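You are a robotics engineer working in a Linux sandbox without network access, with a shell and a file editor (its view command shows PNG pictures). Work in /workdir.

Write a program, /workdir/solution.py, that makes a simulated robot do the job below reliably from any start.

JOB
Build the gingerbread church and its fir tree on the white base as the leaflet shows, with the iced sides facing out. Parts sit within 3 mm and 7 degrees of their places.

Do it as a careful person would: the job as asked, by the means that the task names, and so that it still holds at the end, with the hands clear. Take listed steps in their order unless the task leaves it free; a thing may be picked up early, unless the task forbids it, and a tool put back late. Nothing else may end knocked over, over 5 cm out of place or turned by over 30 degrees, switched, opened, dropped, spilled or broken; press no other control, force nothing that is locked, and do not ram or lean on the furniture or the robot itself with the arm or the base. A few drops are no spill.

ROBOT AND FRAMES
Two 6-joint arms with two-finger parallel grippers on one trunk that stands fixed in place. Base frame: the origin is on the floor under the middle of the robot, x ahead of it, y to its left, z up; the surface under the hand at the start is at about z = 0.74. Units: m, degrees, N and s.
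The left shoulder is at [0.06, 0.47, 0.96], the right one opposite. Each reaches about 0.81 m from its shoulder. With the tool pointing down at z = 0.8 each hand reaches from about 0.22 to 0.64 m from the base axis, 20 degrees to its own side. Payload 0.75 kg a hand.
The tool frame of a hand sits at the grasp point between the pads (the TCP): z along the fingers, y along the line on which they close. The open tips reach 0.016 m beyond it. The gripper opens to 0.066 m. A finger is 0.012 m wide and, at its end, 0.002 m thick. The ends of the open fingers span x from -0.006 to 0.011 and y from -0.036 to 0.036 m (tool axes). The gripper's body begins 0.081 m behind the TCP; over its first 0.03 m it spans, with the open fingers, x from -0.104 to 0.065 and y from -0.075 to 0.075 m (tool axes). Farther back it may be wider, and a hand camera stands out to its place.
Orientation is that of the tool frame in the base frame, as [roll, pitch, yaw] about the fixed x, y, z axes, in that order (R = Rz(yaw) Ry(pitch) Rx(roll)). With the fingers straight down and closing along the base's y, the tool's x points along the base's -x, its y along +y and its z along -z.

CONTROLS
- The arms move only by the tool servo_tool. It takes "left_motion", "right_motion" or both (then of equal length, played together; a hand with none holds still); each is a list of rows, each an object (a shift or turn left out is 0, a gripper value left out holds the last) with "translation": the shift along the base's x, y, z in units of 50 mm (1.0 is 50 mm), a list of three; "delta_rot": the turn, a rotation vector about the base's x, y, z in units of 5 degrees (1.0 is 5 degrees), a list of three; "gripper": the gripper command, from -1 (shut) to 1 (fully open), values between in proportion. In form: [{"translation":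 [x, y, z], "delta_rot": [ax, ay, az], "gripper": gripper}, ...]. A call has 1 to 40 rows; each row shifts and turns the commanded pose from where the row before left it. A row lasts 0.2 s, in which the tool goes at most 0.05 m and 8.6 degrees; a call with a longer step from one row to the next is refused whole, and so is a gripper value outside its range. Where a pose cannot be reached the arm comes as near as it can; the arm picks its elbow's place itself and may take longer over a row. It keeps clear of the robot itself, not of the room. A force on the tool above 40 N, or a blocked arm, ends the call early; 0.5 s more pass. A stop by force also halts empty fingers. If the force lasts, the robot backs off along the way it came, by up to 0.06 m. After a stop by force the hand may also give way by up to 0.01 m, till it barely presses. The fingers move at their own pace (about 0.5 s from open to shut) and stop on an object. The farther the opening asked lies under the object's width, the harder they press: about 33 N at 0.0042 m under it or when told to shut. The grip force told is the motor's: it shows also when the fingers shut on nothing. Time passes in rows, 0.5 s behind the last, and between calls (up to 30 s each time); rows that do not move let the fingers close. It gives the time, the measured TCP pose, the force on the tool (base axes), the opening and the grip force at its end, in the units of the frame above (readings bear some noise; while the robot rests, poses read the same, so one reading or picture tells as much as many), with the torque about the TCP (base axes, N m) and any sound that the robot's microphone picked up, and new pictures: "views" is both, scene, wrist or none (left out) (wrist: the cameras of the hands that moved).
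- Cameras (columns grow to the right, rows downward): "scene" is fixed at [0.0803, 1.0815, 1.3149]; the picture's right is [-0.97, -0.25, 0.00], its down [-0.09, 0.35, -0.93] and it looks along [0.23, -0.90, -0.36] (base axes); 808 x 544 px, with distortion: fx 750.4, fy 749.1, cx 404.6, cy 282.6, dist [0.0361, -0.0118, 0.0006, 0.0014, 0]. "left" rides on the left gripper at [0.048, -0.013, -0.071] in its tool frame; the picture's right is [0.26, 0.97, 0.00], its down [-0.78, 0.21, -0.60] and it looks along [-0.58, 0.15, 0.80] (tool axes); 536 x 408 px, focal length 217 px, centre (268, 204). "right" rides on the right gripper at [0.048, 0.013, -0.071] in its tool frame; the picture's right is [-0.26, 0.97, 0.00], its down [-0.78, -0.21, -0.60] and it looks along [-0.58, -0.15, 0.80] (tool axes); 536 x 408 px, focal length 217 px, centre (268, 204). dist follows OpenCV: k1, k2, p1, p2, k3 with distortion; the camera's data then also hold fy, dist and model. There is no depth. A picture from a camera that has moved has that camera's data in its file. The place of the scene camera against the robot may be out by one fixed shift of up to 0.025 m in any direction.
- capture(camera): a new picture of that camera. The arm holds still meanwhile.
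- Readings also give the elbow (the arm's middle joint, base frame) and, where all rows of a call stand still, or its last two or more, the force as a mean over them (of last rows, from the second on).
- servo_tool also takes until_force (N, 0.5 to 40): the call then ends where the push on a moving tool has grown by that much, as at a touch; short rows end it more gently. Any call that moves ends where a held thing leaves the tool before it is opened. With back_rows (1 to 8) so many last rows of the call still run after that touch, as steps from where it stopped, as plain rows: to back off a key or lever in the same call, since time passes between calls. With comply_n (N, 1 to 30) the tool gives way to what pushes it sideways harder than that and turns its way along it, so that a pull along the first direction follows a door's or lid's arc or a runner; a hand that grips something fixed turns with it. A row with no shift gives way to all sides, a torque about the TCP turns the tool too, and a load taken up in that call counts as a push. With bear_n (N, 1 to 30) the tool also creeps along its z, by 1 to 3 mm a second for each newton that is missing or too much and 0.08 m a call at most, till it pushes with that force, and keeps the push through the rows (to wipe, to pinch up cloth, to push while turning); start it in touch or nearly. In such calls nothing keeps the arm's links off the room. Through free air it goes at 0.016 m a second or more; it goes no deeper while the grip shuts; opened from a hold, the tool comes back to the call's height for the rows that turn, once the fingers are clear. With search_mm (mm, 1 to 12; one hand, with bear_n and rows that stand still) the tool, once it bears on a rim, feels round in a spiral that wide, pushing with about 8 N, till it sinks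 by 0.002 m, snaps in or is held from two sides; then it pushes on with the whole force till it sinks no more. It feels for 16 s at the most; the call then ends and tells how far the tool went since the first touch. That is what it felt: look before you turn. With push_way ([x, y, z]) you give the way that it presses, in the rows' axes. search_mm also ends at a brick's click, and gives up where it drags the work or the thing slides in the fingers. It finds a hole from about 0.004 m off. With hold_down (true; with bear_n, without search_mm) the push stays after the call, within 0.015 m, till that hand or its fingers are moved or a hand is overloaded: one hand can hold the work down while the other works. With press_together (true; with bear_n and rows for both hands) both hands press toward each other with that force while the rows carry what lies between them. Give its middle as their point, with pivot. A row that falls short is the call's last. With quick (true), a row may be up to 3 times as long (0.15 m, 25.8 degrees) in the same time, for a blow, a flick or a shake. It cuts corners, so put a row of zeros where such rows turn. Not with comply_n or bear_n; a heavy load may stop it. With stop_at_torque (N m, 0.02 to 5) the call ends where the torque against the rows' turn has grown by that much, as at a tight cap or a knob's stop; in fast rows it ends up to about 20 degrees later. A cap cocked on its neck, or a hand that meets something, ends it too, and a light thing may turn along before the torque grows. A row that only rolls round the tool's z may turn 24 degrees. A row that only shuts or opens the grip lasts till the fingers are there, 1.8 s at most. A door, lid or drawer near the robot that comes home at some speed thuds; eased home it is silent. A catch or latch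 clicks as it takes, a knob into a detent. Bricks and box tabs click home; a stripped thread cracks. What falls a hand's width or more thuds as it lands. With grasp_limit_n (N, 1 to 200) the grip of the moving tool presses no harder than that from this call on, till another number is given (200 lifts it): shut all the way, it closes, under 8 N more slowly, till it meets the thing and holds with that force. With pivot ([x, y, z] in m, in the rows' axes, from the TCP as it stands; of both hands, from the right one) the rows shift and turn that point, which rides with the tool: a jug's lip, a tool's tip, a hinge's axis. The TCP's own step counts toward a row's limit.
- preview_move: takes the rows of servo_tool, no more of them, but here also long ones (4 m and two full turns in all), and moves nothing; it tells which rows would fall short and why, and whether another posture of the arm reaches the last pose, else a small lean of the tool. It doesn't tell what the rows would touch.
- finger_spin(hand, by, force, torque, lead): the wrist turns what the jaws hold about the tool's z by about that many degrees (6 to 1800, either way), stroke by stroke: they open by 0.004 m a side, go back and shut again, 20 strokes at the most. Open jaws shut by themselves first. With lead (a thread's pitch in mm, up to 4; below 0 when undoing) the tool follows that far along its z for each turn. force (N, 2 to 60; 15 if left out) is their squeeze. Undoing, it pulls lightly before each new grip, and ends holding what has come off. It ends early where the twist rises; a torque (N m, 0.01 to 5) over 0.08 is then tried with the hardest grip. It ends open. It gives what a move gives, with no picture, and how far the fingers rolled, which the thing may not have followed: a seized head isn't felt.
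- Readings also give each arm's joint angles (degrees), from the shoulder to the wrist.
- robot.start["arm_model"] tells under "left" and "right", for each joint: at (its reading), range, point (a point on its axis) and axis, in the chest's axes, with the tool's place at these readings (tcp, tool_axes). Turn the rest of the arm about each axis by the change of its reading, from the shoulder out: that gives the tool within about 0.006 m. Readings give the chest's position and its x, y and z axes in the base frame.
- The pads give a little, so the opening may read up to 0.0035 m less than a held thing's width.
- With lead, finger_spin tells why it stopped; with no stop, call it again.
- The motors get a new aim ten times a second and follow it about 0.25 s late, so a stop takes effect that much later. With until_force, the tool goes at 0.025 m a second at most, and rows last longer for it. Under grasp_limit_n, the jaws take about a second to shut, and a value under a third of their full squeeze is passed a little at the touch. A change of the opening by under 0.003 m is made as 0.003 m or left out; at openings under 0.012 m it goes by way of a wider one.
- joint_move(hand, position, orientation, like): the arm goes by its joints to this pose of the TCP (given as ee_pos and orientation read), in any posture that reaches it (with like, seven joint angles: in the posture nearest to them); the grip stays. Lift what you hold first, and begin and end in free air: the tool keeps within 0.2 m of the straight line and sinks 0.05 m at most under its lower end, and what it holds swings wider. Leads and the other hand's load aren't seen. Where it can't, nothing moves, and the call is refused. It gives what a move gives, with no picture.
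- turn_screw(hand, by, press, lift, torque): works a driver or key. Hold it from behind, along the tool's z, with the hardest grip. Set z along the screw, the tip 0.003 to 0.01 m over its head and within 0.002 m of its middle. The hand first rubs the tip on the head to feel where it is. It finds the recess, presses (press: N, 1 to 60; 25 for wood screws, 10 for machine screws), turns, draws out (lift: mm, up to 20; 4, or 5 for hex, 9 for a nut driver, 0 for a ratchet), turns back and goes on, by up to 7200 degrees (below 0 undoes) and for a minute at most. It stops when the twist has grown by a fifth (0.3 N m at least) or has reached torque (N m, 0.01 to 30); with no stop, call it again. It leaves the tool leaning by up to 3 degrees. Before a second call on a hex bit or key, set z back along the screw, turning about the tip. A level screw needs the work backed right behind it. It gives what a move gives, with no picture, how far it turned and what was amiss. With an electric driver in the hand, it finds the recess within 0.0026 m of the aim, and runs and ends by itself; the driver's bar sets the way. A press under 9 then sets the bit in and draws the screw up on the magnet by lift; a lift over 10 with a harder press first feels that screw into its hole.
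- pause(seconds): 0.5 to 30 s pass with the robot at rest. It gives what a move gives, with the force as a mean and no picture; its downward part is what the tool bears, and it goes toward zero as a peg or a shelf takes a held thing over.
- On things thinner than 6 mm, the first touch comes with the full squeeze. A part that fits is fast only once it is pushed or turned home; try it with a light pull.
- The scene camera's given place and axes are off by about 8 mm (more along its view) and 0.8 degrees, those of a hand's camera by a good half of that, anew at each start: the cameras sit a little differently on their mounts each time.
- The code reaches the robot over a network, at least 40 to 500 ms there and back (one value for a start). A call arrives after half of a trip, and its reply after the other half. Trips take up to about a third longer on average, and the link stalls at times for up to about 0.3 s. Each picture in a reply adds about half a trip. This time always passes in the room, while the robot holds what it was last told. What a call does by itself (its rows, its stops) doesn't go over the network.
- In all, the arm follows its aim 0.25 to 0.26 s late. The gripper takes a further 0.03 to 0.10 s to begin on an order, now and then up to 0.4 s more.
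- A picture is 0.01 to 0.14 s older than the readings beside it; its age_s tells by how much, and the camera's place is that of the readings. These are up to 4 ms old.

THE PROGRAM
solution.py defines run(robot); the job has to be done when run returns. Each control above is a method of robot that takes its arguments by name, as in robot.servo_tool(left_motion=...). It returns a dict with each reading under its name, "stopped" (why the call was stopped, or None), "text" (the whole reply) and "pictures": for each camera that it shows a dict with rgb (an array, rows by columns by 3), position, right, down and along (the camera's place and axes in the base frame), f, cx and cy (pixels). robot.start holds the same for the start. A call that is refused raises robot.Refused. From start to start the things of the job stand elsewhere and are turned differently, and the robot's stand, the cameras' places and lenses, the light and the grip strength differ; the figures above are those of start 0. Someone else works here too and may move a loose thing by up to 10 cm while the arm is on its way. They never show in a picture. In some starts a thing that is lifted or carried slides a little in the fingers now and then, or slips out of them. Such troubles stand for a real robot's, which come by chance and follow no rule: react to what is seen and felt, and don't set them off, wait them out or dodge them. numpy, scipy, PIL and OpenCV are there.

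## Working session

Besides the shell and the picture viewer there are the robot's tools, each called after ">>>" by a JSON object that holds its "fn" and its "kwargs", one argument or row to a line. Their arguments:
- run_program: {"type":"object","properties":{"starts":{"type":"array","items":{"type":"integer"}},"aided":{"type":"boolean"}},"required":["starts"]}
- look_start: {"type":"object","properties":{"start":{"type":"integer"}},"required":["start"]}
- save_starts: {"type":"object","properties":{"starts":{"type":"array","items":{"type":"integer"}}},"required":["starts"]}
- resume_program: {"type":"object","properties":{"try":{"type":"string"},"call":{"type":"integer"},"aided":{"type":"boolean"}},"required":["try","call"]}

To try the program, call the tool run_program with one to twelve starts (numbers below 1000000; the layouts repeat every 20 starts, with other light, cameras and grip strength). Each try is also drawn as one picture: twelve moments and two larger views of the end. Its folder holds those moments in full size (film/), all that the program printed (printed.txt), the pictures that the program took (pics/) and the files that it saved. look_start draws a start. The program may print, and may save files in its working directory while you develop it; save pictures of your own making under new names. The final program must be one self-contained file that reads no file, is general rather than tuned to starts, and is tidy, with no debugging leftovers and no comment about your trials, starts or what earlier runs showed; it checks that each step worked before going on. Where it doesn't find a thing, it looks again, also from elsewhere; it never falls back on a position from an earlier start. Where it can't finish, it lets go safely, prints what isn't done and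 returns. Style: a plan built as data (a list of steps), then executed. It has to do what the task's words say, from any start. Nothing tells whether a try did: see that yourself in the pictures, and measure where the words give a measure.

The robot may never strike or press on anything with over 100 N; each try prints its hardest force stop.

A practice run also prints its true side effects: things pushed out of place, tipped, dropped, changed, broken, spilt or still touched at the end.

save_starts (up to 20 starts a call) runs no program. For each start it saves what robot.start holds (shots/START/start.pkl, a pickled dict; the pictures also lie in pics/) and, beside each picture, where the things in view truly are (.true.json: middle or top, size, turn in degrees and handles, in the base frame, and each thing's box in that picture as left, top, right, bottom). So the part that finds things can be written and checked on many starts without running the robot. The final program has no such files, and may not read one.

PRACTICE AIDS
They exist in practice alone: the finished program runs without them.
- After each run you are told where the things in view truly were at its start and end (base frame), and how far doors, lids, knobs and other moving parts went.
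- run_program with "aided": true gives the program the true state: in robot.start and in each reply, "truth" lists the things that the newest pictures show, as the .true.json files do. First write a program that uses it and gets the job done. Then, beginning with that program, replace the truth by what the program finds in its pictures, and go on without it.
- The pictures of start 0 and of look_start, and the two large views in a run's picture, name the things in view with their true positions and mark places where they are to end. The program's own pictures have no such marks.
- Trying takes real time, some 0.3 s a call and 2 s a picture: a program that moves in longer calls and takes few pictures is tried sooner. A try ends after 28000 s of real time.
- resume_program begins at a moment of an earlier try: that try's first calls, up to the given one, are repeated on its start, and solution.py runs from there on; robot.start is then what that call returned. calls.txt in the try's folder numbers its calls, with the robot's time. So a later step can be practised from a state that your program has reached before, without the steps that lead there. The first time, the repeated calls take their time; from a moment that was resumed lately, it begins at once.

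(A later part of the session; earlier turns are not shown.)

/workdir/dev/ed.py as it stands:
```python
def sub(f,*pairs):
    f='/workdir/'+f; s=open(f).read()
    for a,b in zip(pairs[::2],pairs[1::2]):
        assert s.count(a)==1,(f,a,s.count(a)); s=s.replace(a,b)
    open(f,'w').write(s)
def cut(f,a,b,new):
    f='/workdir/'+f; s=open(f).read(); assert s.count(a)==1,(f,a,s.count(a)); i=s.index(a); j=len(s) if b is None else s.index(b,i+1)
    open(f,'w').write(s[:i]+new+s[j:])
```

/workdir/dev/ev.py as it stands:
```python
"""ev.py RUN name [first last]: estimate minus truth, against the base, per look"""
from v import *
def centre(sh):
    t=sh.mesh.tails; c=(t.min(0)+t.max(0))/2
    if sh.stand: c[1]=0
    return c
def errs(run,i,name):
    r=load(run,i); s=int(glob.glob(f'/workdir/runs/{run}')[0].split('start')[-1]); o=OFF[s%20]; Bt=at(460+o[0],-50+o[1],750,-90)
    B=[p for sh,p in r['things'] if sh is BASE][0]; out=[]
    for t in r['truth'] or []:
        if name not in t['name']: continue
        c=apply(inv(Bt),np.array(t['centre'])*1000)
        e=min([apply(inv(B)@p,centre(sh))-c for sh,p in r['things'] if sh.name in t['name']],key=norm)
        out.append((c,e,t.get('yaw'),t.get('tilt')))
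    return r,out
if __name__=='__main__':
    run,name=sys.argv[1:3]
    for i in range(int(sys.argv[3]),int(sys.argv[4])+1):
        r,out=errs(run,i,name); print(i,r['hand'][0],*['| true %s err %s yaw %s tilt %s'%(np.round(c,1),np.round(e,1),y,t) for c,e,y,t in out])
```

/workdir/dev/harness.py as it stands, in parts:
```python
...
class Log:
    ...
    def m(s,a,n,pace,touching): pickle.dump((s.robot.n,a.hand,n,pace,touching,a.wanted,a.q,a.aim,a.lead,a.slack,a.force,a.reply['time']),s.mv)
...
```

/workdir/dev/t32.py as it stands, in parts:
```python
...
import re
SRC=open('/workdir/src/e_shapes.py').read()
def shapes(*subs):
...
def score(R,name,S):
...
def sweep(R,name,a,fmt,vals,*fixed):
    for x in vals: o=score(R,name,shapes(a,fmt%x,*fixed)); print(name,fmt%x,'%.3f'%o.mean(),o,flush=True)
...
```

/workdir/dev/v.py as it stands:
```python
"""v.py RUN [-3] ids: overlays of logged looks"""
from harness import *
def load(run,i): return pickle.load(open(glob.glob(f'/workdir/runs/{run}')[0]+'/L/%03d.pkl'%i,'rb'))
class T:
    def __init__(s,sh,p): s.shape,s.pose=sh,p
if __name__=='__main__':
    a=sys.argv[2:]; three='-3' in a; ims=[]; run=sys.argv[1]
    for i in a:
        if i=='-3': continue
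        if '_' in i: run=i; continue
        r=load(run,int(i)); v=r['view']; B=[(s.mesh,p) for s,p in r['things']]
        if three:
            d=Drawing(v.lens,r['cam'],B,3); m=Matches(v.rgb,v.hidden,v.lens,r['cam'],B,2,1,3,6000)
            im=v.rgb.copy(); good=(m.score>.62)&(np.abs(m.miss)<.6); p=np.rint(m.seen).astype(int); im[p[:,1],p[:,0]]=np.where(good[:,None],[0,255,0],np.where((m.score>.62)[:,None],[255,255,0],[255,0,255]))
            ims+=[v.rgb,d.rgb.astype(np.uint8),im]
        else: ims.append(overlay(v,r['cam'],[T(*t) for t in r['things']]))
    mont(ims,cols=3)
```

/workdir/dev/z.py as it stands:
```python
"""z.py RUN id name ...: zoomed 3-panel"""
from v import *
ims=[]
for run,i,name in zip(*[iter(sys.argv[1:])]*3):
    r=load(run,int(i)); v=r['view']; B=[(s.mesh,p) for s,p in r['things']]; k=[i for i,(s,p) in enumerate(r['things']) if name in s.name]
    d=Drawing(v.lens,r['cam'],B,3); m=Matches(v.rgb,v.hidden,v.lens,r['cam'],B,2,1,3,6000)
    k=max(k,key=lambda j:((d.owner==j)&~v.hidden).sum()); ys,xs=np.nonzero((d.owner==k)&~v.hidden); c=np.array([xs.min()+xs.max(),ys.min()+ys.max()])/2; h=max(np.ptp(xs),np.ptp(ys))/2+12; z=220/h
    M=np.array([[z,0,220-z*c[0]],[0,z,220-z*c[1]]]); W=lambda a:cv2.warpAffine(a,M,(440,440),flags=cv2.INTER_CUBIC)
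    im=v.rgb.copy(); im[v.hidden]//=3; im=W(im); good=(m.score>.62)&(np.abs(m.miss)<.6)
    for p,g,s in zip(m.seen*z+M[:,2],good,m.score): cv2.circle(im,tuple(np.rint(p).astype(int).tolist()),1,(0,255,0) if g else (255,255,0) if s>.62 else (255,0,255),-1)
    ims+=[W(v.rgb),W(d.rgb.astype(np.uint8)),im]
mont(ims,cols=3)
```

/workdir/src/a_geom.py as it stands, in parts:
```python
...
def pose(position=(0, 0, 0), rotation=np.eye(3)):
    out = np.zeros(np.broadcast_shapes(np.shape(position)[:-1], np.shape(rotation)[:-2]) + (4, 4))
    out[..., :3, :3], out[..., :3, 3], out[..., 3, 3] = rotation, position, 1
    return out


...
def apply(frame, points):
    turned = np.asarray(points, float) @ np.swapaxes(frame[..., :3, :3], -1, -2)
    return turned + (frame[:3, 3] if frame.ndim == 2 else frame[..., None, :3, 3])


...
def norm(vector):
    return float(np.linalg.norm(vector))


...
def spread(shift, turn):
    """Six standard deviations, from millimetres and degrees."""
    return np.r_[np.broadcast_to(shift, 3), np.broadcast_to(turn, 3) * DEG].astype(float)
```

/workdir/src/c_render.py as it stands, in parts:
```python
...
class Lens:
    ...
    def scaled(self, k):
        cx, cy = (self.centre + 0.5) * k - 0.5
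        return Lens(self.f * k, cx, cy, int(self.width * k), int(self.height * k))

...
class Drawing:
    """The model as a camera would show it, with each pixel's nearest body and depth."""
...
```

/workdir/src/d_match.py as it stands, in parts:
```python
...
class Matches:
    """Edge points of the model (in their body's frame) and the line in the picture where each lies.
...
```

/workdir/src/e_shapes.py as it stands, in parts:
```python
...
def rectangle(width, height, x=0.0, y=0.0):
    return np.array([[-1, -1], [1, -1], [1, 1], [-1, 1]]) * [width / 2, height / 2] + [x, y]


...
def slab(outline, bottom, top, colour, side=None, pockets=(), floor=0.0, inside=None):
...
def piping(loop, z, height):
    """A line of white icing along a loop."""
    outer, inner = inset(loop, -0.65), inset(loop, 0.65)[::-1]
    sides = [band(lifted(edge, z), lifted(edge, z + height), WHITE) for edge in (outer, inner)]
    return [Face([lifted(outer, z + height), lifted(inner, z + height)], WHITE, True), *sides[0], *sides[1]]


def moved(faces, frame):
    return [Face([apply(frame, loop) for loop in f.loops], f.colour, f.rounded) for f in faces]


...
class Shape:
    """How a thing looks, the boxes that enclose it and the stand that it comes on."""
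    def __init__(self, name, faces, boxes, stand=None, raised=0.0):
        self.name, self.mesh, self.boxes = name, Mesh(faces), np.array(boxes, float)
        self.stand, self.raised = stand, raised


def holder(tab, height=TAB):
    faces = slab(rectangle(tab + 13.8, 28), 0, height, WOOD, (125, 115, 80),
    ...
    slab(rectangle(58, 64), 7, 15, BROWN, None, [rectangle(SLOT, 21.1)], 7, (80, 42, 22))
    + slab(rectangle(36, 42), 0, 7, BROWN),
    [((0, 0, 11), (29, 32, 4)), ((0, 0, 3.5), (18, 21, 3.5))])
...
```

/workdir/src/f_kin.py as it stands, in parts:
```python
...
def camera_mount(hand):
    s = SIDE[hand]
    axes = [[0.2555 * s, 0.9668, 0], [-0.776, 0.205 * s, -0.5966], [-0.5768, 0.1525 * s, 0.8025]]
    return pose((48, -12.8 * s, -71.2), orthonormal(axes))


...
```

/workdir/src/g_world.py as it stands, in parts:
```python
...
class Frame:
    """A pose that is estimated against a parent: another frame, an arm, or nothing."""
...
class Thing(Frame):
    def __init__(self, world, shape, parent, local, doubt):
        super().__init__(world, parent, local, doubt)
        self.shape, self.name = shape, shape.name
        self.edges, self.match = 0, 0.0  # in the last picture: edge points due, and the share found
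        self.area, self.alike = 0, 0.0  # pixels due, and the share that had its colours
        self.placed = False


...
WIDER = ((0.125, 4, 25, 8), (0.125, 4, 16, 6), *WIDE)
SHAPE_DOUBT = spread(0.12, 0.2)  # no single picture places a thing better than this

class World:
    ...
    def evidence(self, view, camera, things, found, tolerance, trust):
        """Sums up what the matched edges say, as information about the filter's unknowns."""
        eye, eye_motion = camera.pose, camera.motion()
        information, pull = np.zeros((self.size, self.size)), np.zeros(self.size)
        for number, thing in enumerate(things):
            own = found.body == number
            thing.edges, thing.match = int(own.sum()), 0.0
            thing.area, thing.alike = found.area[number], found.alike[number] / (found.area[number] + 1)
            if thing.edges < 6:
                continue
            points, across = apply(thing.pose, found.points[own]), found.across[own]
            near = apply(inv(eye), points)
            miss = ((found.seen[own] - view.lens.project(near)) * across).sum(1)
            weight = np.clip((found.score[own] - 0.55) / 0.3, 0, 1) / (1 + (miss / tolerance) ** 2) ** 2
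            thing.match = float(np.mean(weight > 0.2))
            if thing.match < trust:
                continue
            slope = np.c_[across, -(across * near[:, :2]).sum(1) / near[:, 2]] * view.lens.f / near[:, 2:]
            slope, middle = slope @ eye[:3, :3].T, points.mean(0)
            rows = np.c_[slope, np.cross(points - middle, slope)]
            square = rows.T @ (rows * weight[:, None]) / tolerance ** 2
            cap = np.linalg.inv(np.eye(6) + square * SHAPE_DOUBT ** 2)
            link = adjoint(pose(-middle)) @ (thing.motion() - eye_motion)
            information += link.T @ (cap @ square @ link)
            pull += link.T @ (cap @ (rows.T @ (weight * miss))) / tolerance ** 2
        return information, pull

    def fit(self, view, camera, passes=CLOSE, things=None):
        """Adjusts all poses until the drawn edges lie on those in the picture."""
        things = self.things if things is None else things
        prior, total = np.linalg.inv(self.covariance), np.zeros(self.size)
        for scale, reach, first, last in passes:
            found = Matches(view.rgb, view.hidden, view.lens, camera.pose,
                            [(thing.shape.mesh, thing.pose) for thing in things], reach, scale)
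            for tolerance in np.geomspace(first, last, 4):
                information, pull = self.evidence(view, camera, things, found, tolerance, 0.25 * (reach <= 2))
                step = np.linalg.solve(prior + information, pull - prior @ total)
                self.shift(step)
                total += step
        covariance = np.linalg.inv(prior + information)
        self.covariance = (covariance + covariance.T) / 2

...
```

View /tmp/m.png

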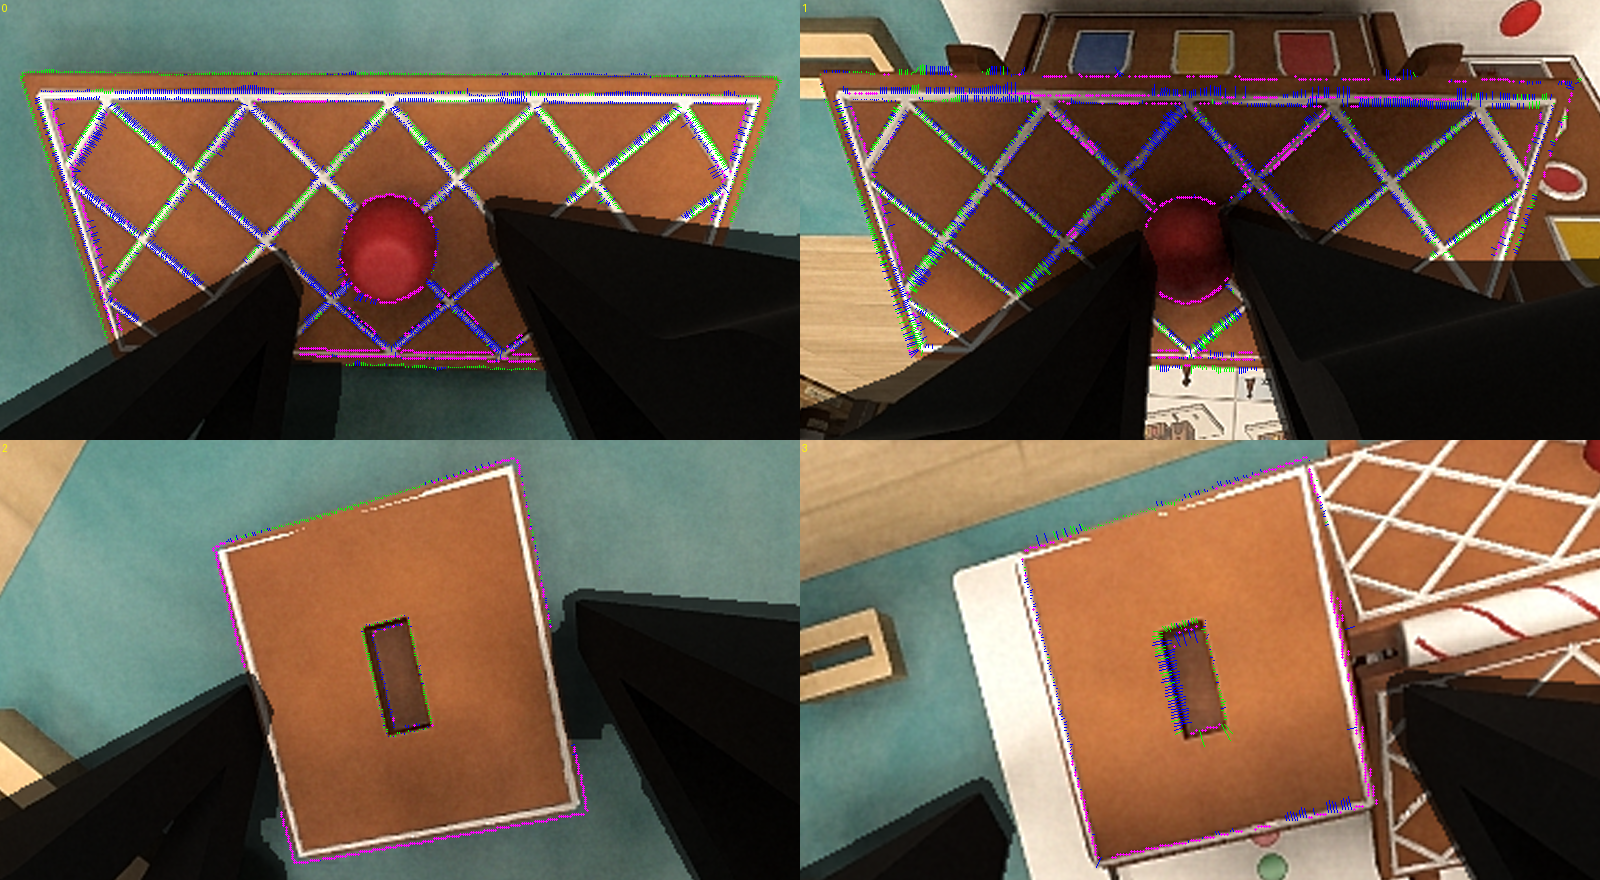

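```bash
cd /workdir/dev && grep -E "shut|STEP|#[0-9]+ " ../runs/015_start13/out.txt | awk '{ if ($2=="shut"||$2=="STEP") printf "\n%s ",$0; else printf "%s%s ",$2,$3 }' | head -32; cat > t37.py <<'E'
from v import *
from ev import centre
import copy
def sc(r,j,axis,a,b):
    v=r['view']; w=World(); cam=Frame(w,None,r['cam'],spread(.5,.3)); sh,P=r['things'][j]; c=centre(sh)
    S=pose(c)@pose(rotation=np.eye(3)*(1+b)+np.outer(axis,axis)*(a-b))@pose(-c); s2=copy.copy(sh) if 0 else Shape(sh.name,moved(sh.mesh.faces,S),sh.boxes)
    if 'own' not in r: d=Drawing(v.lens.scaled(.5),r['cam'],[(s.mesh,p) for s,p in r['things']],1); r['own']=set(np.unique(d.owner))|{0,j}
    for i,(s,p) in enumerate(r['things']):
        if i in r['own']:
            x=w.add(s2 if i==j else s,None,p,spread(2,2))
            if i==j: t=x
    w.fit(v,cam,CLOSE); m=Matches(v.rgb,v.hidden,v.lens,cam.pose,[(t.shape.mesh,t.pose) for t in w.things],2); k=m.body==w.things.index(t)
    return np.mean(np.clip((m.score[k]-.55)/.4,0,1)/(1+(m.miss[k]/.6)**2)), apply(inv(cam.pose)@t.pose,c)-apply(inv(r['cam'])@P,c)
for i,name in zip(*[iter(sys.argv[2:])]*2):
    r=load(sys.argv[1],int(i)); tool=r['cam']@inv(camera_mount(r['hand']))
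    j=min([j for j,(s,p) in enumerate(r['things']) if name in s.name],key=lambda j:norm(r['things'][j][1][:3,3]-tool[:3,3]))
    axis=r['things'][j][1][:3,:3].T@tool[:3,1]
    print(i,name,axis)
    for a in (0,-.01,-.015,-.02,-.025,-.03,-.04): s,d=sc(r,j,axis,a,-a/2); print('  ',a,'%.3f'%s,d)
E
echo; (python3 t37.py 015_start13 86 roof 79 roof 90 roof > /tmp/a & python3 t37.py 015_start13 98 lid 99 lid; wait; cat /tmp/a)
```

```text
#0l #1r #2r #3r #4l #5l 
6 STEP 0 gable wall #6r #7r 
13 shut 3.00 6.80 23.30 #8r #9r #10l #11l #12r 
27 STEP 1 gable wall #13r #14r 
32 shut 3.00 6.80 22.50 #15r #16r #17l #18l #19r 
46 STEP 2 long wall #20r #21r 
51 shut 3.00 6.80 22.90 #22r #23r #24l #25r #26l #27r 
66 STEP 3 long wall #28r #29r 
71 shut 3.00 6.70 23.80 #30r #31r #32l #33r #34l #35r 
86 STEP 4 narrow tower wall #36l #37l 
90 shut 3.00 6.70 23.10 #38l #39l #40r #41r 
96 shut 3.00 6.50 24.40 #42r #43l #44l #45l #46r 
122 STEP 5 narrow tower wall #47l #48l 
128 shut 3.00 6.70 23.60 #49l #50l #51r #52r 
136 shut 3.00 6.70 23.60 #53r #54l #55l #56r 
154 STEP 6 wide tower wall #57l #58l 
158 shut 3.00 6.70 22.50 #59l #60l #61r #62r 
166 shut 3.00 6.70 24.40 #63r #64l #65l #66l #67l #68l #69r 
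196 STEP 7 wide tower wall #70l #71l 
203 shut 3.00 6.70 23.20 #72l #73l #74r #75r #76l 
217 STEP 8 roof #77r #78r 
222 shut 3.00 19.20 10.90 #79r #80r #81l #82l #83r 
235 STEP 9 roof #84r #85r 
240 shut 3.00 18.80 7.90 #86r #87r #88l #89l #90r 
252 STEP 10 peppermint stick #91r #92r 
259 shut 1.70 9.30 4.60 #93r #94r #95l #96r 
270 STEP 11 tower lid #97r #98r 
275 shut 4.00 56.00 10.80 #99r #100r #101l #102l #103r 
287 STEP 12 fir tree foot #104l #105l 
292 shut 3.00 7.00 22.10 #106l #107l #108r #109r #110l 
308 STEP 13 spire foot #111l #112l 
313 shut 3.00 7.20 9.70 #113l #114l #115r 
98 lid [1.   0.   0.01]
   0 0.333 [ 0.07  0.24 -1.07]
   -0.01 0.294 [ 0.21  0.52 -1.63]
   -0.015 0.289 [ 0.27  0.8  -2.22]
   -0.02 0.260 [-0.05  0.42 -0.95]
   -0.025 0.250 [-0.12  0.39 -0.64]
   -0.03 0.237 [-0.16  0.37 -0.39]
   -0.04 0.228 [-0.28  0.22  0.45]
99 lid [ 1. -0.  0.]
   0 0.306 [ 0.    0.28 -0.18]
   -0.01 0.331 [ 0.19  0.32 -0.18]
   -0.015 0.333 [ 0.26  0.37 -0.25]
   -0.02 0.321 [ 0.33  0.49 -0.52]
   -0.025 0.305 [ 0.39  0.71 -0.96]
   -0.03 0.295 [ 0.44  1.02 -1.57]
   -0.04 0.253 [0.14 0.53 0.07]
86 roof [-0.97 -0.26  0.01]
   0 0.368 [ 0.14 -0.08  0.67]
   -0.01 0.460 [0.3  0.28 0.03]
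   -0.015 0.491 [ 0.36  0.47 -0.31]
   -0.02 0.486 [ 0.4   0.69 -0.72]
   -0.025 0.459 [ 0.48  0.91 -1.14]
   -0.03 0.426 [ 0.59  1.13 -1.5 ]
   -0.04 0.372 [ 0.86  1.53 -2.04]
79 roof [-0.97 -0.25  0.01]
   0 0.217 [-0.1   0.07 -0.08]
   -0.01 0.202 [-0.01  0.21 -0.67]
   -0.015 0.201 [ 0.08  0.31 -1.15]
   -0.02 0.195 [ 0.15  0.38 -1.53]
   -0.025 0.194 [ 0.2   0.45 -1.81]
   -0.03 0.190 [ 0.28  0.5  -2.06]
   -0.04 0.184 [ 0.42  0.64 -2.54]
90 roof [-0.97 -0.26  0.01]
   0 0.429 [-0.02  0.03 -0.07]
   -0.01 0.391 [ 0.04  0.46 -1.1 ]
   -0.015 0.352 [ 0.04  0.68 -1.63]
   -0.02 0.322 [ 0.14  0.93 -2.05]
   -0.025 0.305 [ 0.33  1.23 -2.39]
   -0.03 0.294 [ 0.48  1.53 -2.73]
   -0.04 0.263 [ 0.77  2.06 -3.5 ]
```

```bash
cd /workdir/dev && sed -i 's/for a in (0,-.01,-.015,-.02,-.025,-.03,-.04)/for a in (0,-.02,-.035,-.05,-.065,-.08,-.1)/' t37.py; (python3 t37.py 015_start13 10 gable 17 gable 8 gable 32 long 30 long > /tmp/a & python3 t37.py 015_start13 43 narrow 54 narrow 74 wide 59 wide 108 'tree foot'; wait; cat /tmp/a) | paste - - - - - - - - | sed 's/  */ /g'
```

```text
43 narrow [-0.8 0.45 -0.38]	 0 0.579 [ 0.27 0.35 -0.43]	 -0.02 0.573 [ 0.93 1.58 -1.76]	 -0.035 0.551 [ 1.44 2.53 -2.76]	 -0.05 0.552 [ 1.81 3.06 -2.99]	 -0.065 0.533 [ 1.35 2.21 -1.7 ]	 -0.08 0.540 [ 1.37 2.3 -1.72]	 -0.1 0.537 [ 1.81 2.92 -1.74]
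54 narrow [ 0.85 -0.47 -0.23]	 0 0.539 [-0.03 0.23 -0.19]	 -0.02 0.529 [ 0.24 1.34 -1.81]	 -0.035 0.534 [ 0.43 2.23 -3.16]	 -0.05 0.532 [ 0.64 3.07 -4.32]	 -0.065 0.518 [ 0.85 3.92 -5.53]	 -0.08 0.507 [ 1.04 4.73 -6.73]	 -0.1 0.497 [ 1.32 5.88 -8.29]
74 wide [ 0.93 -0.15 -0.35]	 0 0.386 [-0.05 -0.22 0.31]	 -0.02 0.375 [ 0.49 0.96 -1.37]	 -0.035 0.351 [ 0.87 1.77 -2.55]	 -0.05 0.325 [ 1.31 2.72 -3.9 ]	 -0.065 0.296 [ 1.79 3.77 -5.35]	 -0.08 0.279 [ 2.15 4.7 -6.65]	 -0.1 0.257 [ 2.71 6.07 -8.51]
59 wide [-0. 1. 0.]	 0 0.534 [ 0.2 -1.18 -0.13]	 -0.02 0.559 [-0.18 -0.17 -0.41]	 -0.035 0.535 [-0.56 0.77 -0.65]	 -0.05 0.503 [-1.04 1.83 -1.11]	 -0.065 0.505 [-0.54 0.86 -1.33]	 -0.08 0.489 [-0.63 1.08 -1.68]	 -0.1 0.468 [-0.76 1.46 -2.13]
108 tree foot [-0.78 -0.24 0.58]	 0 0.220 [-0.26 0.14 -0.26]	 -0.02 0.186 [ 0.19 0.37 -0.56]	 -0.035 0.189 [ 0.54 0.26 -0.35]	 -0.05 0.180 [ 0.77 0.33 -0.61]	 -0.065 0.174 [ 1.26 0.07 -0.19]	 -0.08 0.163 [ 1.42 0.13 -0.44]	 -0.1 0.085 [ 0.15 -0.26 -0.01]
10 gable [ 0.36 -0.42 -0.83]	 0 0.560 [-0.15 -0.02 -0.2 ]	 -0.02 0.536 [ 0.38 0.94 -1.71]	 -0.035 0.508 [ 0.85 1.56 -2.71]	 -0.05 0.478 [ 1.14 1.67 -2.89]	 -0.065 0.464 [ 1.62 2. -3.46]	 -0.08 0.446 [ 2.12 2.49 -4.29]	 -0.1 0.408 [ 2.54 2.63 -4.66]
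17 gable [0.47 0.87 0.14]	 0 0.664 [ 2.49 1.25 -4.29]	 -0.02 0.657 [ 3.23 1.22 -5.61]	 -0.035 0.621 [ 3.28 2.04 -5.3 ]	 -0.05 0.605 [ 3.59 2.38 -5.73]	 -0.065 0.605 [ 4.2 2.58 -6.67]	 -0.08 0.588 [ 4.71 2.72 -7.53]	 -0.1 0.393 [ 0.52 -1.01 -0.62]
8 gable [-0. 1. -0.01]	 0 0.459 [-0.03 -0.15 -0.17]	 -0.02 0.472 [ 0.21 0.13 -0.29]	 -0.035 0.472 [ 0.38 0.3 -0.42]	 -0.05 0.464 [ 0.47 0.31 -0.71]	 -0.065 0.465 [ 0.62 0.29 -1.16]	 -0.08 0.443 [ 0.73 0.33 -1.47]	 -0.1 0.415 [ 0.87 0.34 -1.73]
32 long [ 0.69 -0.72 -0.13]	 0 0.479 [-0.07 0.24 -0.4 ]	 -0.02 0.474 [-0.03 0.41 -0.62]	 -0.035 0.476 [ 0.02 0.6 -0.95]	 -0.05 0.479 [ 0.08 0.49 -0.75]	 -0.065 0.477 [ 0.17 0.28 -0.56]	 -0.08 0.467 [ 0.25 0.23 -0.51]	 -0.1 0.464 [ 0.33 0.03 -0.28]
30 long [ 0. 1. -0.01]	 0 0.435 [ 0.25 -0.01 -0.08]	 -0.02 0.429 [ 0.54 0.94 -0.26]	 -0.035 0.429 [ 0.73 1.61 -0.39]	 -0.05 0.425 [ 0.92 2.25 -0.44]	 -0.065 0.417 [ 1.15 2.93 -0.57]	 -0.08 0.416 [ 1.39 3.68 -0.76]	 -0.1 0.390 [ 1.09 2.81 -2.96]
```

```bash
cd /workdir/dev && sed -i 's/^    print(i,name,axis)/    axis=np.array([0,1.,0]); print(i,name)/' t37.py; (python3 t37.py 015_start13 10 gable 11 gable 17 gable 32 long > /tmp/a & python3 t37.py 015_start13 43 narrow 54 narrow 74 wide 108 'tree foot'; wait; cat /tmp/a) | paste - - - - - - - - | sed 's/  */ /g'; cat > ev2.py <<'E'
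"""ev2.py RUN: error of the focus part at each look"""
from ev import *
import re
run=sys.argv[1]; a,b=(map(int,sys.argv[2:4]) if len(sys.argv)>2 else (0,999))
for l in open(glob.glob(f'/workdir/runs/{run}')[0]+'/out.txt'):
    if 'STEP' in l: print('\n'+l.split('STEP')[1].strip(),end=': ')
    if ' shut' in l: print('G',end=' ')
    if (m:=re.search(r'#(\d+) (.) \S+ ([a-z ]+) (\d+) (\S+)',l)) and a<=int(m[1])<=b:
        r,out=errs(run,int(m[1]),m[3]); B=[p for sh,p in r['things'] if sh is BASE][0]
        if out:
            f=r.get('focus'); tip=apply(inv(B)@r['things'][f][1],centre(r['things'][f][0])) if f else apply(inv(B)@r['cam'],(0,0,130))
            c,e,_,_=min(out,key=lambda o:norm(o[0]-tip)); print('%s%s[%.1f %.1f %.1f]'%(m[1],m[2],*e),end=' ')
print()
E
python3 ev2.py 015_start13 6 76
```

```text
43 narrow	 0 0.579 [ 0.27 0.35 -0.43]	 -0.02 0.569 [-0.17 -0.63 0.47]	 -0.035 0.586 [-0.46 -1.32 1.18]	 -0.05 0.547 [-0.65 -1.87 1.81]	 -0.065 0.552 [-0.89 -2.43 2.37]	 -0.08 0.564 [-1.19 -3.14 3.06]	 -0.1 0.549 [-1.48 -3.87 3.63]
54 narrow	 0 0.539 [-0.03 0.23 -0.19]	 -0.02 0.536 [-0.14 -0.71 0.99]	 -0.035 0.538 [-0.24 -1.39 1.82]	 -0.05 0.541 [-0.33 -2.03 2.67]	 -0.065 0.539 [-0.42 -2.72 3.56]	 -0.08 0.539 [-0.51 -3.36 4.34]	 -0.1 0.532 [-0.62 -4.21 5.56]
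74 wide	 0 0.386 [-0.05 -0.22 0.31]	 -0.02 0.392 [-0.32 -0.95 1.45]	 -0.035 0.385 [-0.54 -1.51 2.37]	 -0.05 0.386 [-0.74 -2.06 3.25]	 -0.065 0.389 [-0.91 -2.54 4. ]	 -0.08 0.392 [-1.19 -3.24 5.09]	 -0.1 0.387 [-1.41 -3.86 6.08]
108 tree foot	 0 0.220 [-0.26 0.14 -0.26]	 -0.02 0.217 [-0.19 -0.14 0.52]	 -0.035 0.229 [-0.28 -0.24 0.91]	 -0.05 0.203 [-0.27 -0.52 1.46]	 -0.065 0.196 [-0.3 -0.75 1.95]	 -0.08 0.172 [-0.37 -0.77 2.21]	 -0.1 0.150 [-0.94 0.16 1.55]
10 gable	 0 0.560 [-0.15 -0.02 -0.2 ]	 -0.02 0.558 [-0.62 -0.98 1.6 ]	 -0.035 0.559 [-1.03 -1.75 3.02]	 -0.05 0.562 [-1.42 -2.52 4.44]	 -0.065 0.557 [-1.81 -3.31 5.91]	 -0.08 0.559 [-2.19 -4.03 7.26]	 -0.1 0.548 [-2.66 -4.96 9.03]
11 gable	 0 0.587 [-0.05 -0.06 -0.22]	 -0.02 0.562 [-0.3 -0.83 1.33]	 -0.035 0.553 [-0.52 -1.45 2.56]	 -0.05 0.546 [-0.73 -2.09 3.87]	 -0.065 0.556 [-1. -2.83 5.31]	 -0.08 0.540 [-1.21 -3.42 6.55]	 -0.1 0.528 [-1.46 -4.17 8.11]
17 gable	 0 0.664 [ 2.49 1.25 -4.29]	 -0.02 0.650 [ 3.44 1.25 -6. ]	 -0.035 0.631 [ 4.12 1.25 -7.21]	 -0.05 0.620 [ 4.78 1.22 -8.44]	 -0.065 0.576 [ 4.7 2.9 -7.5]	 -0.08 0.566 [ 5.04 3.23 -7.91]	 -0.1 0.541 [ 5.85 3.53 -9.18]
32 long	 0 0.479 [-0.07 0.24 -0.4 ]	 -0.02 0.474 [ 0.05 -0.73 0.99]	 -0.035 0.473 [ 0.15 -1.43 1.97]	 -0.05 0.474 [ 0.24 -2.28 3.13]	 -0.065 0.473 [ 0.33 -2.88 3.96]	 -0.08 0.466 [ 0.42 -3.6 4.98]	 -0.1 0.471 [ 0.54 -4.51 6.24]

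0 gable wall: 6r[0.5 -0.4 -0.7] 7r[0.4 -0.3 -0.6] G 8r[0.3 -0.6 -1.5] 9r[-0.5 0.5 -1.8] 10l[-0.1 -0.1 -0.3] 11l[-0.2 0.5 -0.4] 12r[0.2 -0.7 -0.2] 
1 gable wall: 13r[0.3 0.2 0.4] 14r[0.2 0.2 -0.2] G 15r[-0.1 -0.5 -3.9] 16r[0.1 -0.4 -3.9] 17l[0.2 -0.6 0.0] 18l[0.5 0.9 -1.0] 19r[-0.5 -1.2 0.5] 
2 long wall: 20r[0.6 -0.5 -0.1] 21r[0.6 -0.6 -0.2] G 22r[1.1 -0.1 -1.9] 23r[0.4 -0.5 -1.5] 24l[0.4 1.1 -1.2] 25r[0.6 0.3 -1.1] 26l[-0.1 -0.1 -0.1] 27r[2.4 -5.8 5.9] 
3 long wall: 28r[0.3 -0.4 -0.1] 29r[0.3 -0.4 -0.1] G 30r[0.7 -0.6 -0.8] 31r[0.6 -0.2 -1.7] 32l[0.0 -0.0 -0.8] 33r[-0.1 -0.4 -1.2] 34l[0.4 0.0 -0.9] 35r[-0.1 0.5 0.3] 
4 narrow tower wall: 36l[2.0 0.3 0.6] 37l[1.8 0.3 0.6] G 38l[2.2 1.3 -2.1] 39l[0.6 -1.3 -2.0] 40r[0.1 -0.8 -1.5] 41r[0.1 -0.8 -1.6] G 42r[-0.8 0.8 1.1] 43l[-0.2 -0.4 0.9] 44l[-0.3 -0.6 0.1] 45l[-0.5 -0.1 0.4] 46r[-0.6 0.5 0.9] 
5 narrow tower wall: 47l[1.7 0.1 -0.6] 48l[1.0 0.2 0.0] G 49l[5.3 -1.2 -3.6] 50l[1.6 -3.7 -6.2] 51r[-0.9 -1.0 -5.9] 52r[-0.3 -0.7 -5.6] G 53r[0.0 -0.6 -3.6] 54l[-0.7 0.7 -0.5] 55l[-0.9 -0.0 -0.2] 56r[-0.0 -3.1 1.7] 
6 wide tower wall: 57l[0.3 0.1 0.8] 58l[-0.1 -0.1 0.7] G 59l[-0.3 0.7 -1.5] 60l[1.9 -3.5 -2.9] 61r[-0.3 -0.5 -6.3] 62r[-0.0 -0.5 -5.8] G 63r[-1.9 -0.6 -3.9] 64l[0.3 -0.1 0.5] 65l[0.2 -0.2 0.5] 66l[0.1 -0.2 0.5] 67l[0.1 -0.3 0.5] 68l[0.1 -0.3 0.5] 69r[-0.2 -0.0 -2.8] 
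7 wide tower wall: 70l[0.2 -0.2 0.5] 71l[-0.1 -0.1 0.6] G 72l[1.3 -0.1 -2.0] 73l[0.4 -0.5 -1.9] 74r[-0.3 -0.2 -0.9] 75r[0.3 0.3 -1.6] 76l[0.3 -0.4 -0.0] 
8 roof: G 
9 roof: G 
10 peppermint stick: G 
11 tower lid: G 
12 fir tree foot: G 
13 spire foot: G 
```

```bash
cd /workdir/dev && cat > t38.py <<'E'
import sys; A=sys.argv; sys.argv=A[:2]
from t37 import *
from ev import errs
for i,name in zip(*[iter(A[2:])]*2):
    r,out=errs(A[1],int(i),name); tool=r['cam']@inv(camera_mount(r['hand'])); B=[p for sh,p in r['things'] if sh is BASE][0]
    j=min([j for j,(s,p) in enumerate(r['things']) if name in s.name],key=lambda j:norm(r['things'][j][1][:3,3]-tool[:3,3]))
    e=min(out,key=lambda o:norm(o[0]-apply(inv(B),tool[:3,3])))[1]
    axis=r['things'][j][1][:3,:3].T@tool[:3,1]; print(i,name,end=' ')
    for a,b in ([(0,0),(-.02,0),(-.026,0),(-.032,0),(-.02,.005),(-.017,.008)] if name in('roof','lid') else [(a,0) for a in (0,-.03,-.06,-.09,-.12,-.15)]): s,d=sc(r,j,axis,a,b); print('|',a,b,'%.3f'%s,np.round(e+(inv(B)@r['cam'])[:3,:3]@d,1),end=' ')
    print()
E
(python3 t38.py 015_start13 8 gable 15 gable 22 long 30 long 86 roof 87 roof 99 lid > /tmp/a & python3 t38.py 015_start13 38 narrow 49 narrow 50 narrow 59 wide 61 wide 72 wide 113 'spire foot'; wait; cat /tmp/a) | sed 's/  */ /g'
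```

```text
38 narrow | 0 0 0.358 [ 2.1 0.8 -1.5] | -0.03 0 0.361 [1.8 0.6 0.3] | -0.06 0 0.368 [1.5 0.3 2.1] | -0.09 0 0.373 [1.1 0. 3.9] | -0.12 0 0.369 [ 0.8 -0.3 5.7] | -0.15 0 0.353 [ 0.5 -0.5 6.9] 
49 narrow | 0 0 0.552 [ 5.8 -1.4 -3.8] | -0.03 0 0.588 [ 4. -0.9 -2.3] | -0.06 0 0.588 [ 2.4 -0.5 -0.8] | -0.09 0 0.581 [ 1. -0.2 0.7] | -0.12 0 0.573 [-0.4 0.2 2.2] | -0.15 0 0.562 [-1.7 0.5 3.6] 
50 narrow | 0 0 0.560 [ 0.6 -2.9 -5.3] | -0.03 0 0.580 [-0.1 -2.2 -4.1] | -0.06 0 0.577 [-1. -1.4 -2.9] | -0.09 0 0.573 [-1.6 -0.8 -1.8] | -0.12 0 0.567 [-2.4 -0.1 -0.6] | -0.15 0 0.513 [ 0.2 -2.1 -3.9] 
59 wide | 0 0 0.534 [-1.5 0.6 -1.3] | -0.03 0 0.558 [-0.1 0.3 0. ] | -0.06 0 0.523 [ 1.6 -0.2 1.4] | -0.09 0 0.493 [ 3.2 -0.7 3.1] | -0.12 0 0.483 [ 4.5 -1. 4.7] | -0.15 0 0.468 [ 5.6 -1.3 6.3] 
61 wide | 0 0 0.384 [-1.5 0.6 -6.7] | -0.03 0 0.384 [-0.2 -0.6 -5.9] | -0.06 0 0.393 [ 0.8 -1.6 -4.4] | -0.09 0 0.387 [ 1.9 -2.6 -3. ] | -0.12 0 0.388 [ 3.1 -3.6 -2.1] | -0.15 0 0.388 [ 4.3 -4.7 -1.2] 
72 wide | 0 0 0.359 [ 1.4 -0.3 -1.5] | -0.03 0 0.361 [ 0.4 -0.6 -0.7] | -0.06 0 0.355 [-0.7 -0.9 0.3] | -0.09 0 0.344 [-1.8 -1.1 1.2] | -0.12 0 0.334 [-2.9 -1.4 2.2] | -0.15 0 0.323 [-4.1 -1.7 3. ] 
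113 spire foot | 0 0 0.492 [-0.5 0.2 -0.7] | -0.03 0 0.482 [0.5 0.5 1.3] | -0.06 0 0.451 [1.6 0.8 3. ] | -0.09 0 0.402 [2.2 0.9 4.1] | -0.12 0 0.324 [1.3 0.8 2.5] | -0.15 0 0.271 [0.7 0.8 1.5] 
8 gable | 0 0 0.459 [ 0.1 -0.6 -1.5] | -0.03 0 0.480 [ 0.2 -0.2 0.1] | -0.06 0 0.471 [0. 0.2 1.4] | -0.09 0 0.467 [-0.6 0.4 2.8] | -0.12 0 0.439 [-1. 0.7 4.1] | -0.15 0 0.462 [1.7 0.8 8.6] 
15 gable | 0 0 0.452 [-0.2 -0.5 -3.3] | -0.03 0 0.456 [-0. -0.2 -0.9] | -0.06 0 0.456 [0.1 0.1 1.7] | -0.09 0 0.452 [0.1 0.4 4.2] | -0.12 0 0.443 [0.1 0.7 6.7] | -0.15 0 0.416 [-1.1 0.9 7.7] 
22 long | 0 0 0.451 [ 0.7 -0.5 -0.6] | -0.03 0 0.442 [ 0.7 -0.7 0.6] | -0.06 0 0.443 [ 0.3 -1.1 3. ] | -0.09 0 0.434 [ 0. -1.4 5. ] | -0.12 0 0.424 [-0.3 -1.7 7. ] | -0.15 0 0.409 [-0.9 -2. 8.9] 
30 long | 0 0 0.435 [ 0.7 -0.4 -0.7] | -0.03 0 0.439 [ 0.9 -0.2 0.8] | -0.06 0 0.443 [ 1.1 -0. 2.4] | -0.09 0 0.437 [1.4 0.2 4. ] | -0.12 0 0.423 [1.6 0.5 5.7] | -0.15 0 0.413 [1.9 0.7 7.3] 
86 roof | 0 0 0.368 [ 0.2 -0.1 -2.1] | -0.02 0 0.484 [-0.1 -0.3 -0.5] | -0.026 0 0.492 [-0.1 -0.3 -0. ] | -0.032 0 0.479 [-0.2 -0.4 0.6] | -0.02 0.005 0.491 [-0.1 -0.2 -0.6] | -0.017 0.008 0.491 [-0.1 -0.1 -0.8] 
87 roof | 0 0 0.275 [ 0.4 1.3 -1.6] | -0.02 0 0.338 [ 0.2 0.2 -0.4] | -0.026 0 0.335 [ 0.1 -0.2 -0. ] | -0.032 0 0.323 [ 0.1 -0.5 0.4] | -0.02 0.005 0.338 [ 0.2 0.3 -0.4] | -0.017 0.008 0.339 [ 0.2 0.5 -0.6] 
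99 lid | 0 0 0.306 [0.7 0.1 0. ] | -0.02 0 0.336 [ 0.4 -0.1 0.6] | -0.026 0 0.328 [ 0.3 -0.1 1. ] | -0.032 0 0.314 [ 0.2 -0.1 1.4] | -0.02 0.005 0.328 [ 0.3 -0. 0.5] | -0.017 0.008 0.330 [ 0.4 -0. 0.2] 
```

```bash
cd /workdir/dev && python3 - <<'E'
from ed import *
sub('src/g_world.py','''            rows = np.c_[slope, np.cross(points - middle, slope)]
''','''            stretch = (slope @ thing.pose[:3, :3]) * (found.points[own] - thing.shape.middle) / thing.shape.size
            rows = np.c_[slope, np.cross(points - middle, slope), stretch]
''','link.T @ (cap @ square @ link)','link.T @ (cap[:6] @ square[:, :6] @ link)','link.T @ (cap @ (rows.T','link.T @ (cap[:6] @ (rows.T','np.eye(6) + square','np.eye(9) + square',
'SHAPE_DOUBT = spread(0.12, 0.2)  # no single picture places a thing better than this','SHAPE_DOUBT = np.r_[spread(0.12, 0.2), 0.3, 0.3, 0.3]  # how far a picture may mislead about a pose and three sizes',
'self.shape, self.name = shape, shape.name','self.shape, self.name, self.mesh = shape, shape.name, shape.mesh','[(thing.shape.mesh, thing.pose) for','[(thing.mesh, thing.pose) for')
sub('src/e_shapes.py','''        self.stand, self.raised = stand, raised
''','''        self.stand, self.raised = stand, raised
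        self.size = np.maximum(np.ptp(self.mesh.tails, axis=0), 1)
        self.middle = self.mesh.tails.min(0) + self.size / 2
''','    + slab(rectangle(36, 42)','    + piping(rectangle(55, 61), 15, 0.5) + slab(rectangle(36, 42)')
E
cat > t34.py <<'E'
from t32 import *
R=[load('015_start13',i) for i in (91,92,93,97,98,103)]; n='lid'
if sys.argv[1]=='a':
    sweep(R,n,'61), 15, 0.5','61), 15, %s',(.2,.5,.8,1.1)); sweep(R,n,'(55, 61)','(%s, %s)',[(54+d,60+d) for d in (0,.5,1.5,2)])
else:
    sweep(R,n,'(58, 64)','(%s, %s)',[(58-d,64-d) for d in (.3,.6,1)]);sweep(R,n,'(80, 42, 22)','%s',['(110, 65, 40)','(130,75,45)']); sweep(R,n,'21.1)], 7','21.1)], %s',(7.5,8))
E
python3 t34.py a > /tmp/a & python3 t34.py b; wait; cat /tmp/a; python3 z.py 015_start13 108 'tree foot' 015_start13 104 'tree top'  015_start13 111 'spire top'
```

```text
lid (57.7, 63.7) 0.284 [0.29 0.27 0.24 0.34 0.23 0.34]
lid (57.4, 63.4) 0.294 [0.29 0.26 0.24 0.39 0.24 0.34]
lid (57, 63) 0.277 [0.25 0.22 0.21 0.41 0.28 0.29]
lid (110, 65, 40) 0.269 [0.28 0.25 0.22 0.31 0.22 0.34]
lid (130,75,45) 0.267 [0.28 0.25 0.22 0.3  0.22 0.33]
lid 21.1)], 7.5 0.260 [0.27 0.21 0.21 0.31 0.22 0.33]
lid 21.1)], 8 0.263 [0.27 0.24 0.21 0.31 0.22 0.33]
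lid 61), 15, 0.2 0.256 [0.27 0.22 0.19 0.3  0.22 0.34]
lid 61), 15, 0.5 0.266 [0.28 0.24 0.22 0.31 0.22 0.33]
lid 61), 15, 0.8 0.259 [0.27 0.22 0.22 0.3  0.21 0.33]
lid 61), 15, 1.1 0.240 [0.25 0.17 0.19 0.31 0.21 0.32]
lid (54, 60) 0.180 [0.17 0.19 0.14 0.18 0.18 0.22]
lid (54.5, 60.5) 0.223 [0.23 0.21 0.16 0.24 0.2  0.29]
lid (55.5, 61.5) 0.282 [0.28 0.26 0.24 0.36 0.22 0.32]
lid (56, 62) 0.251 [0.24 0.22 0.2  0.36 0.25 0.23]
```

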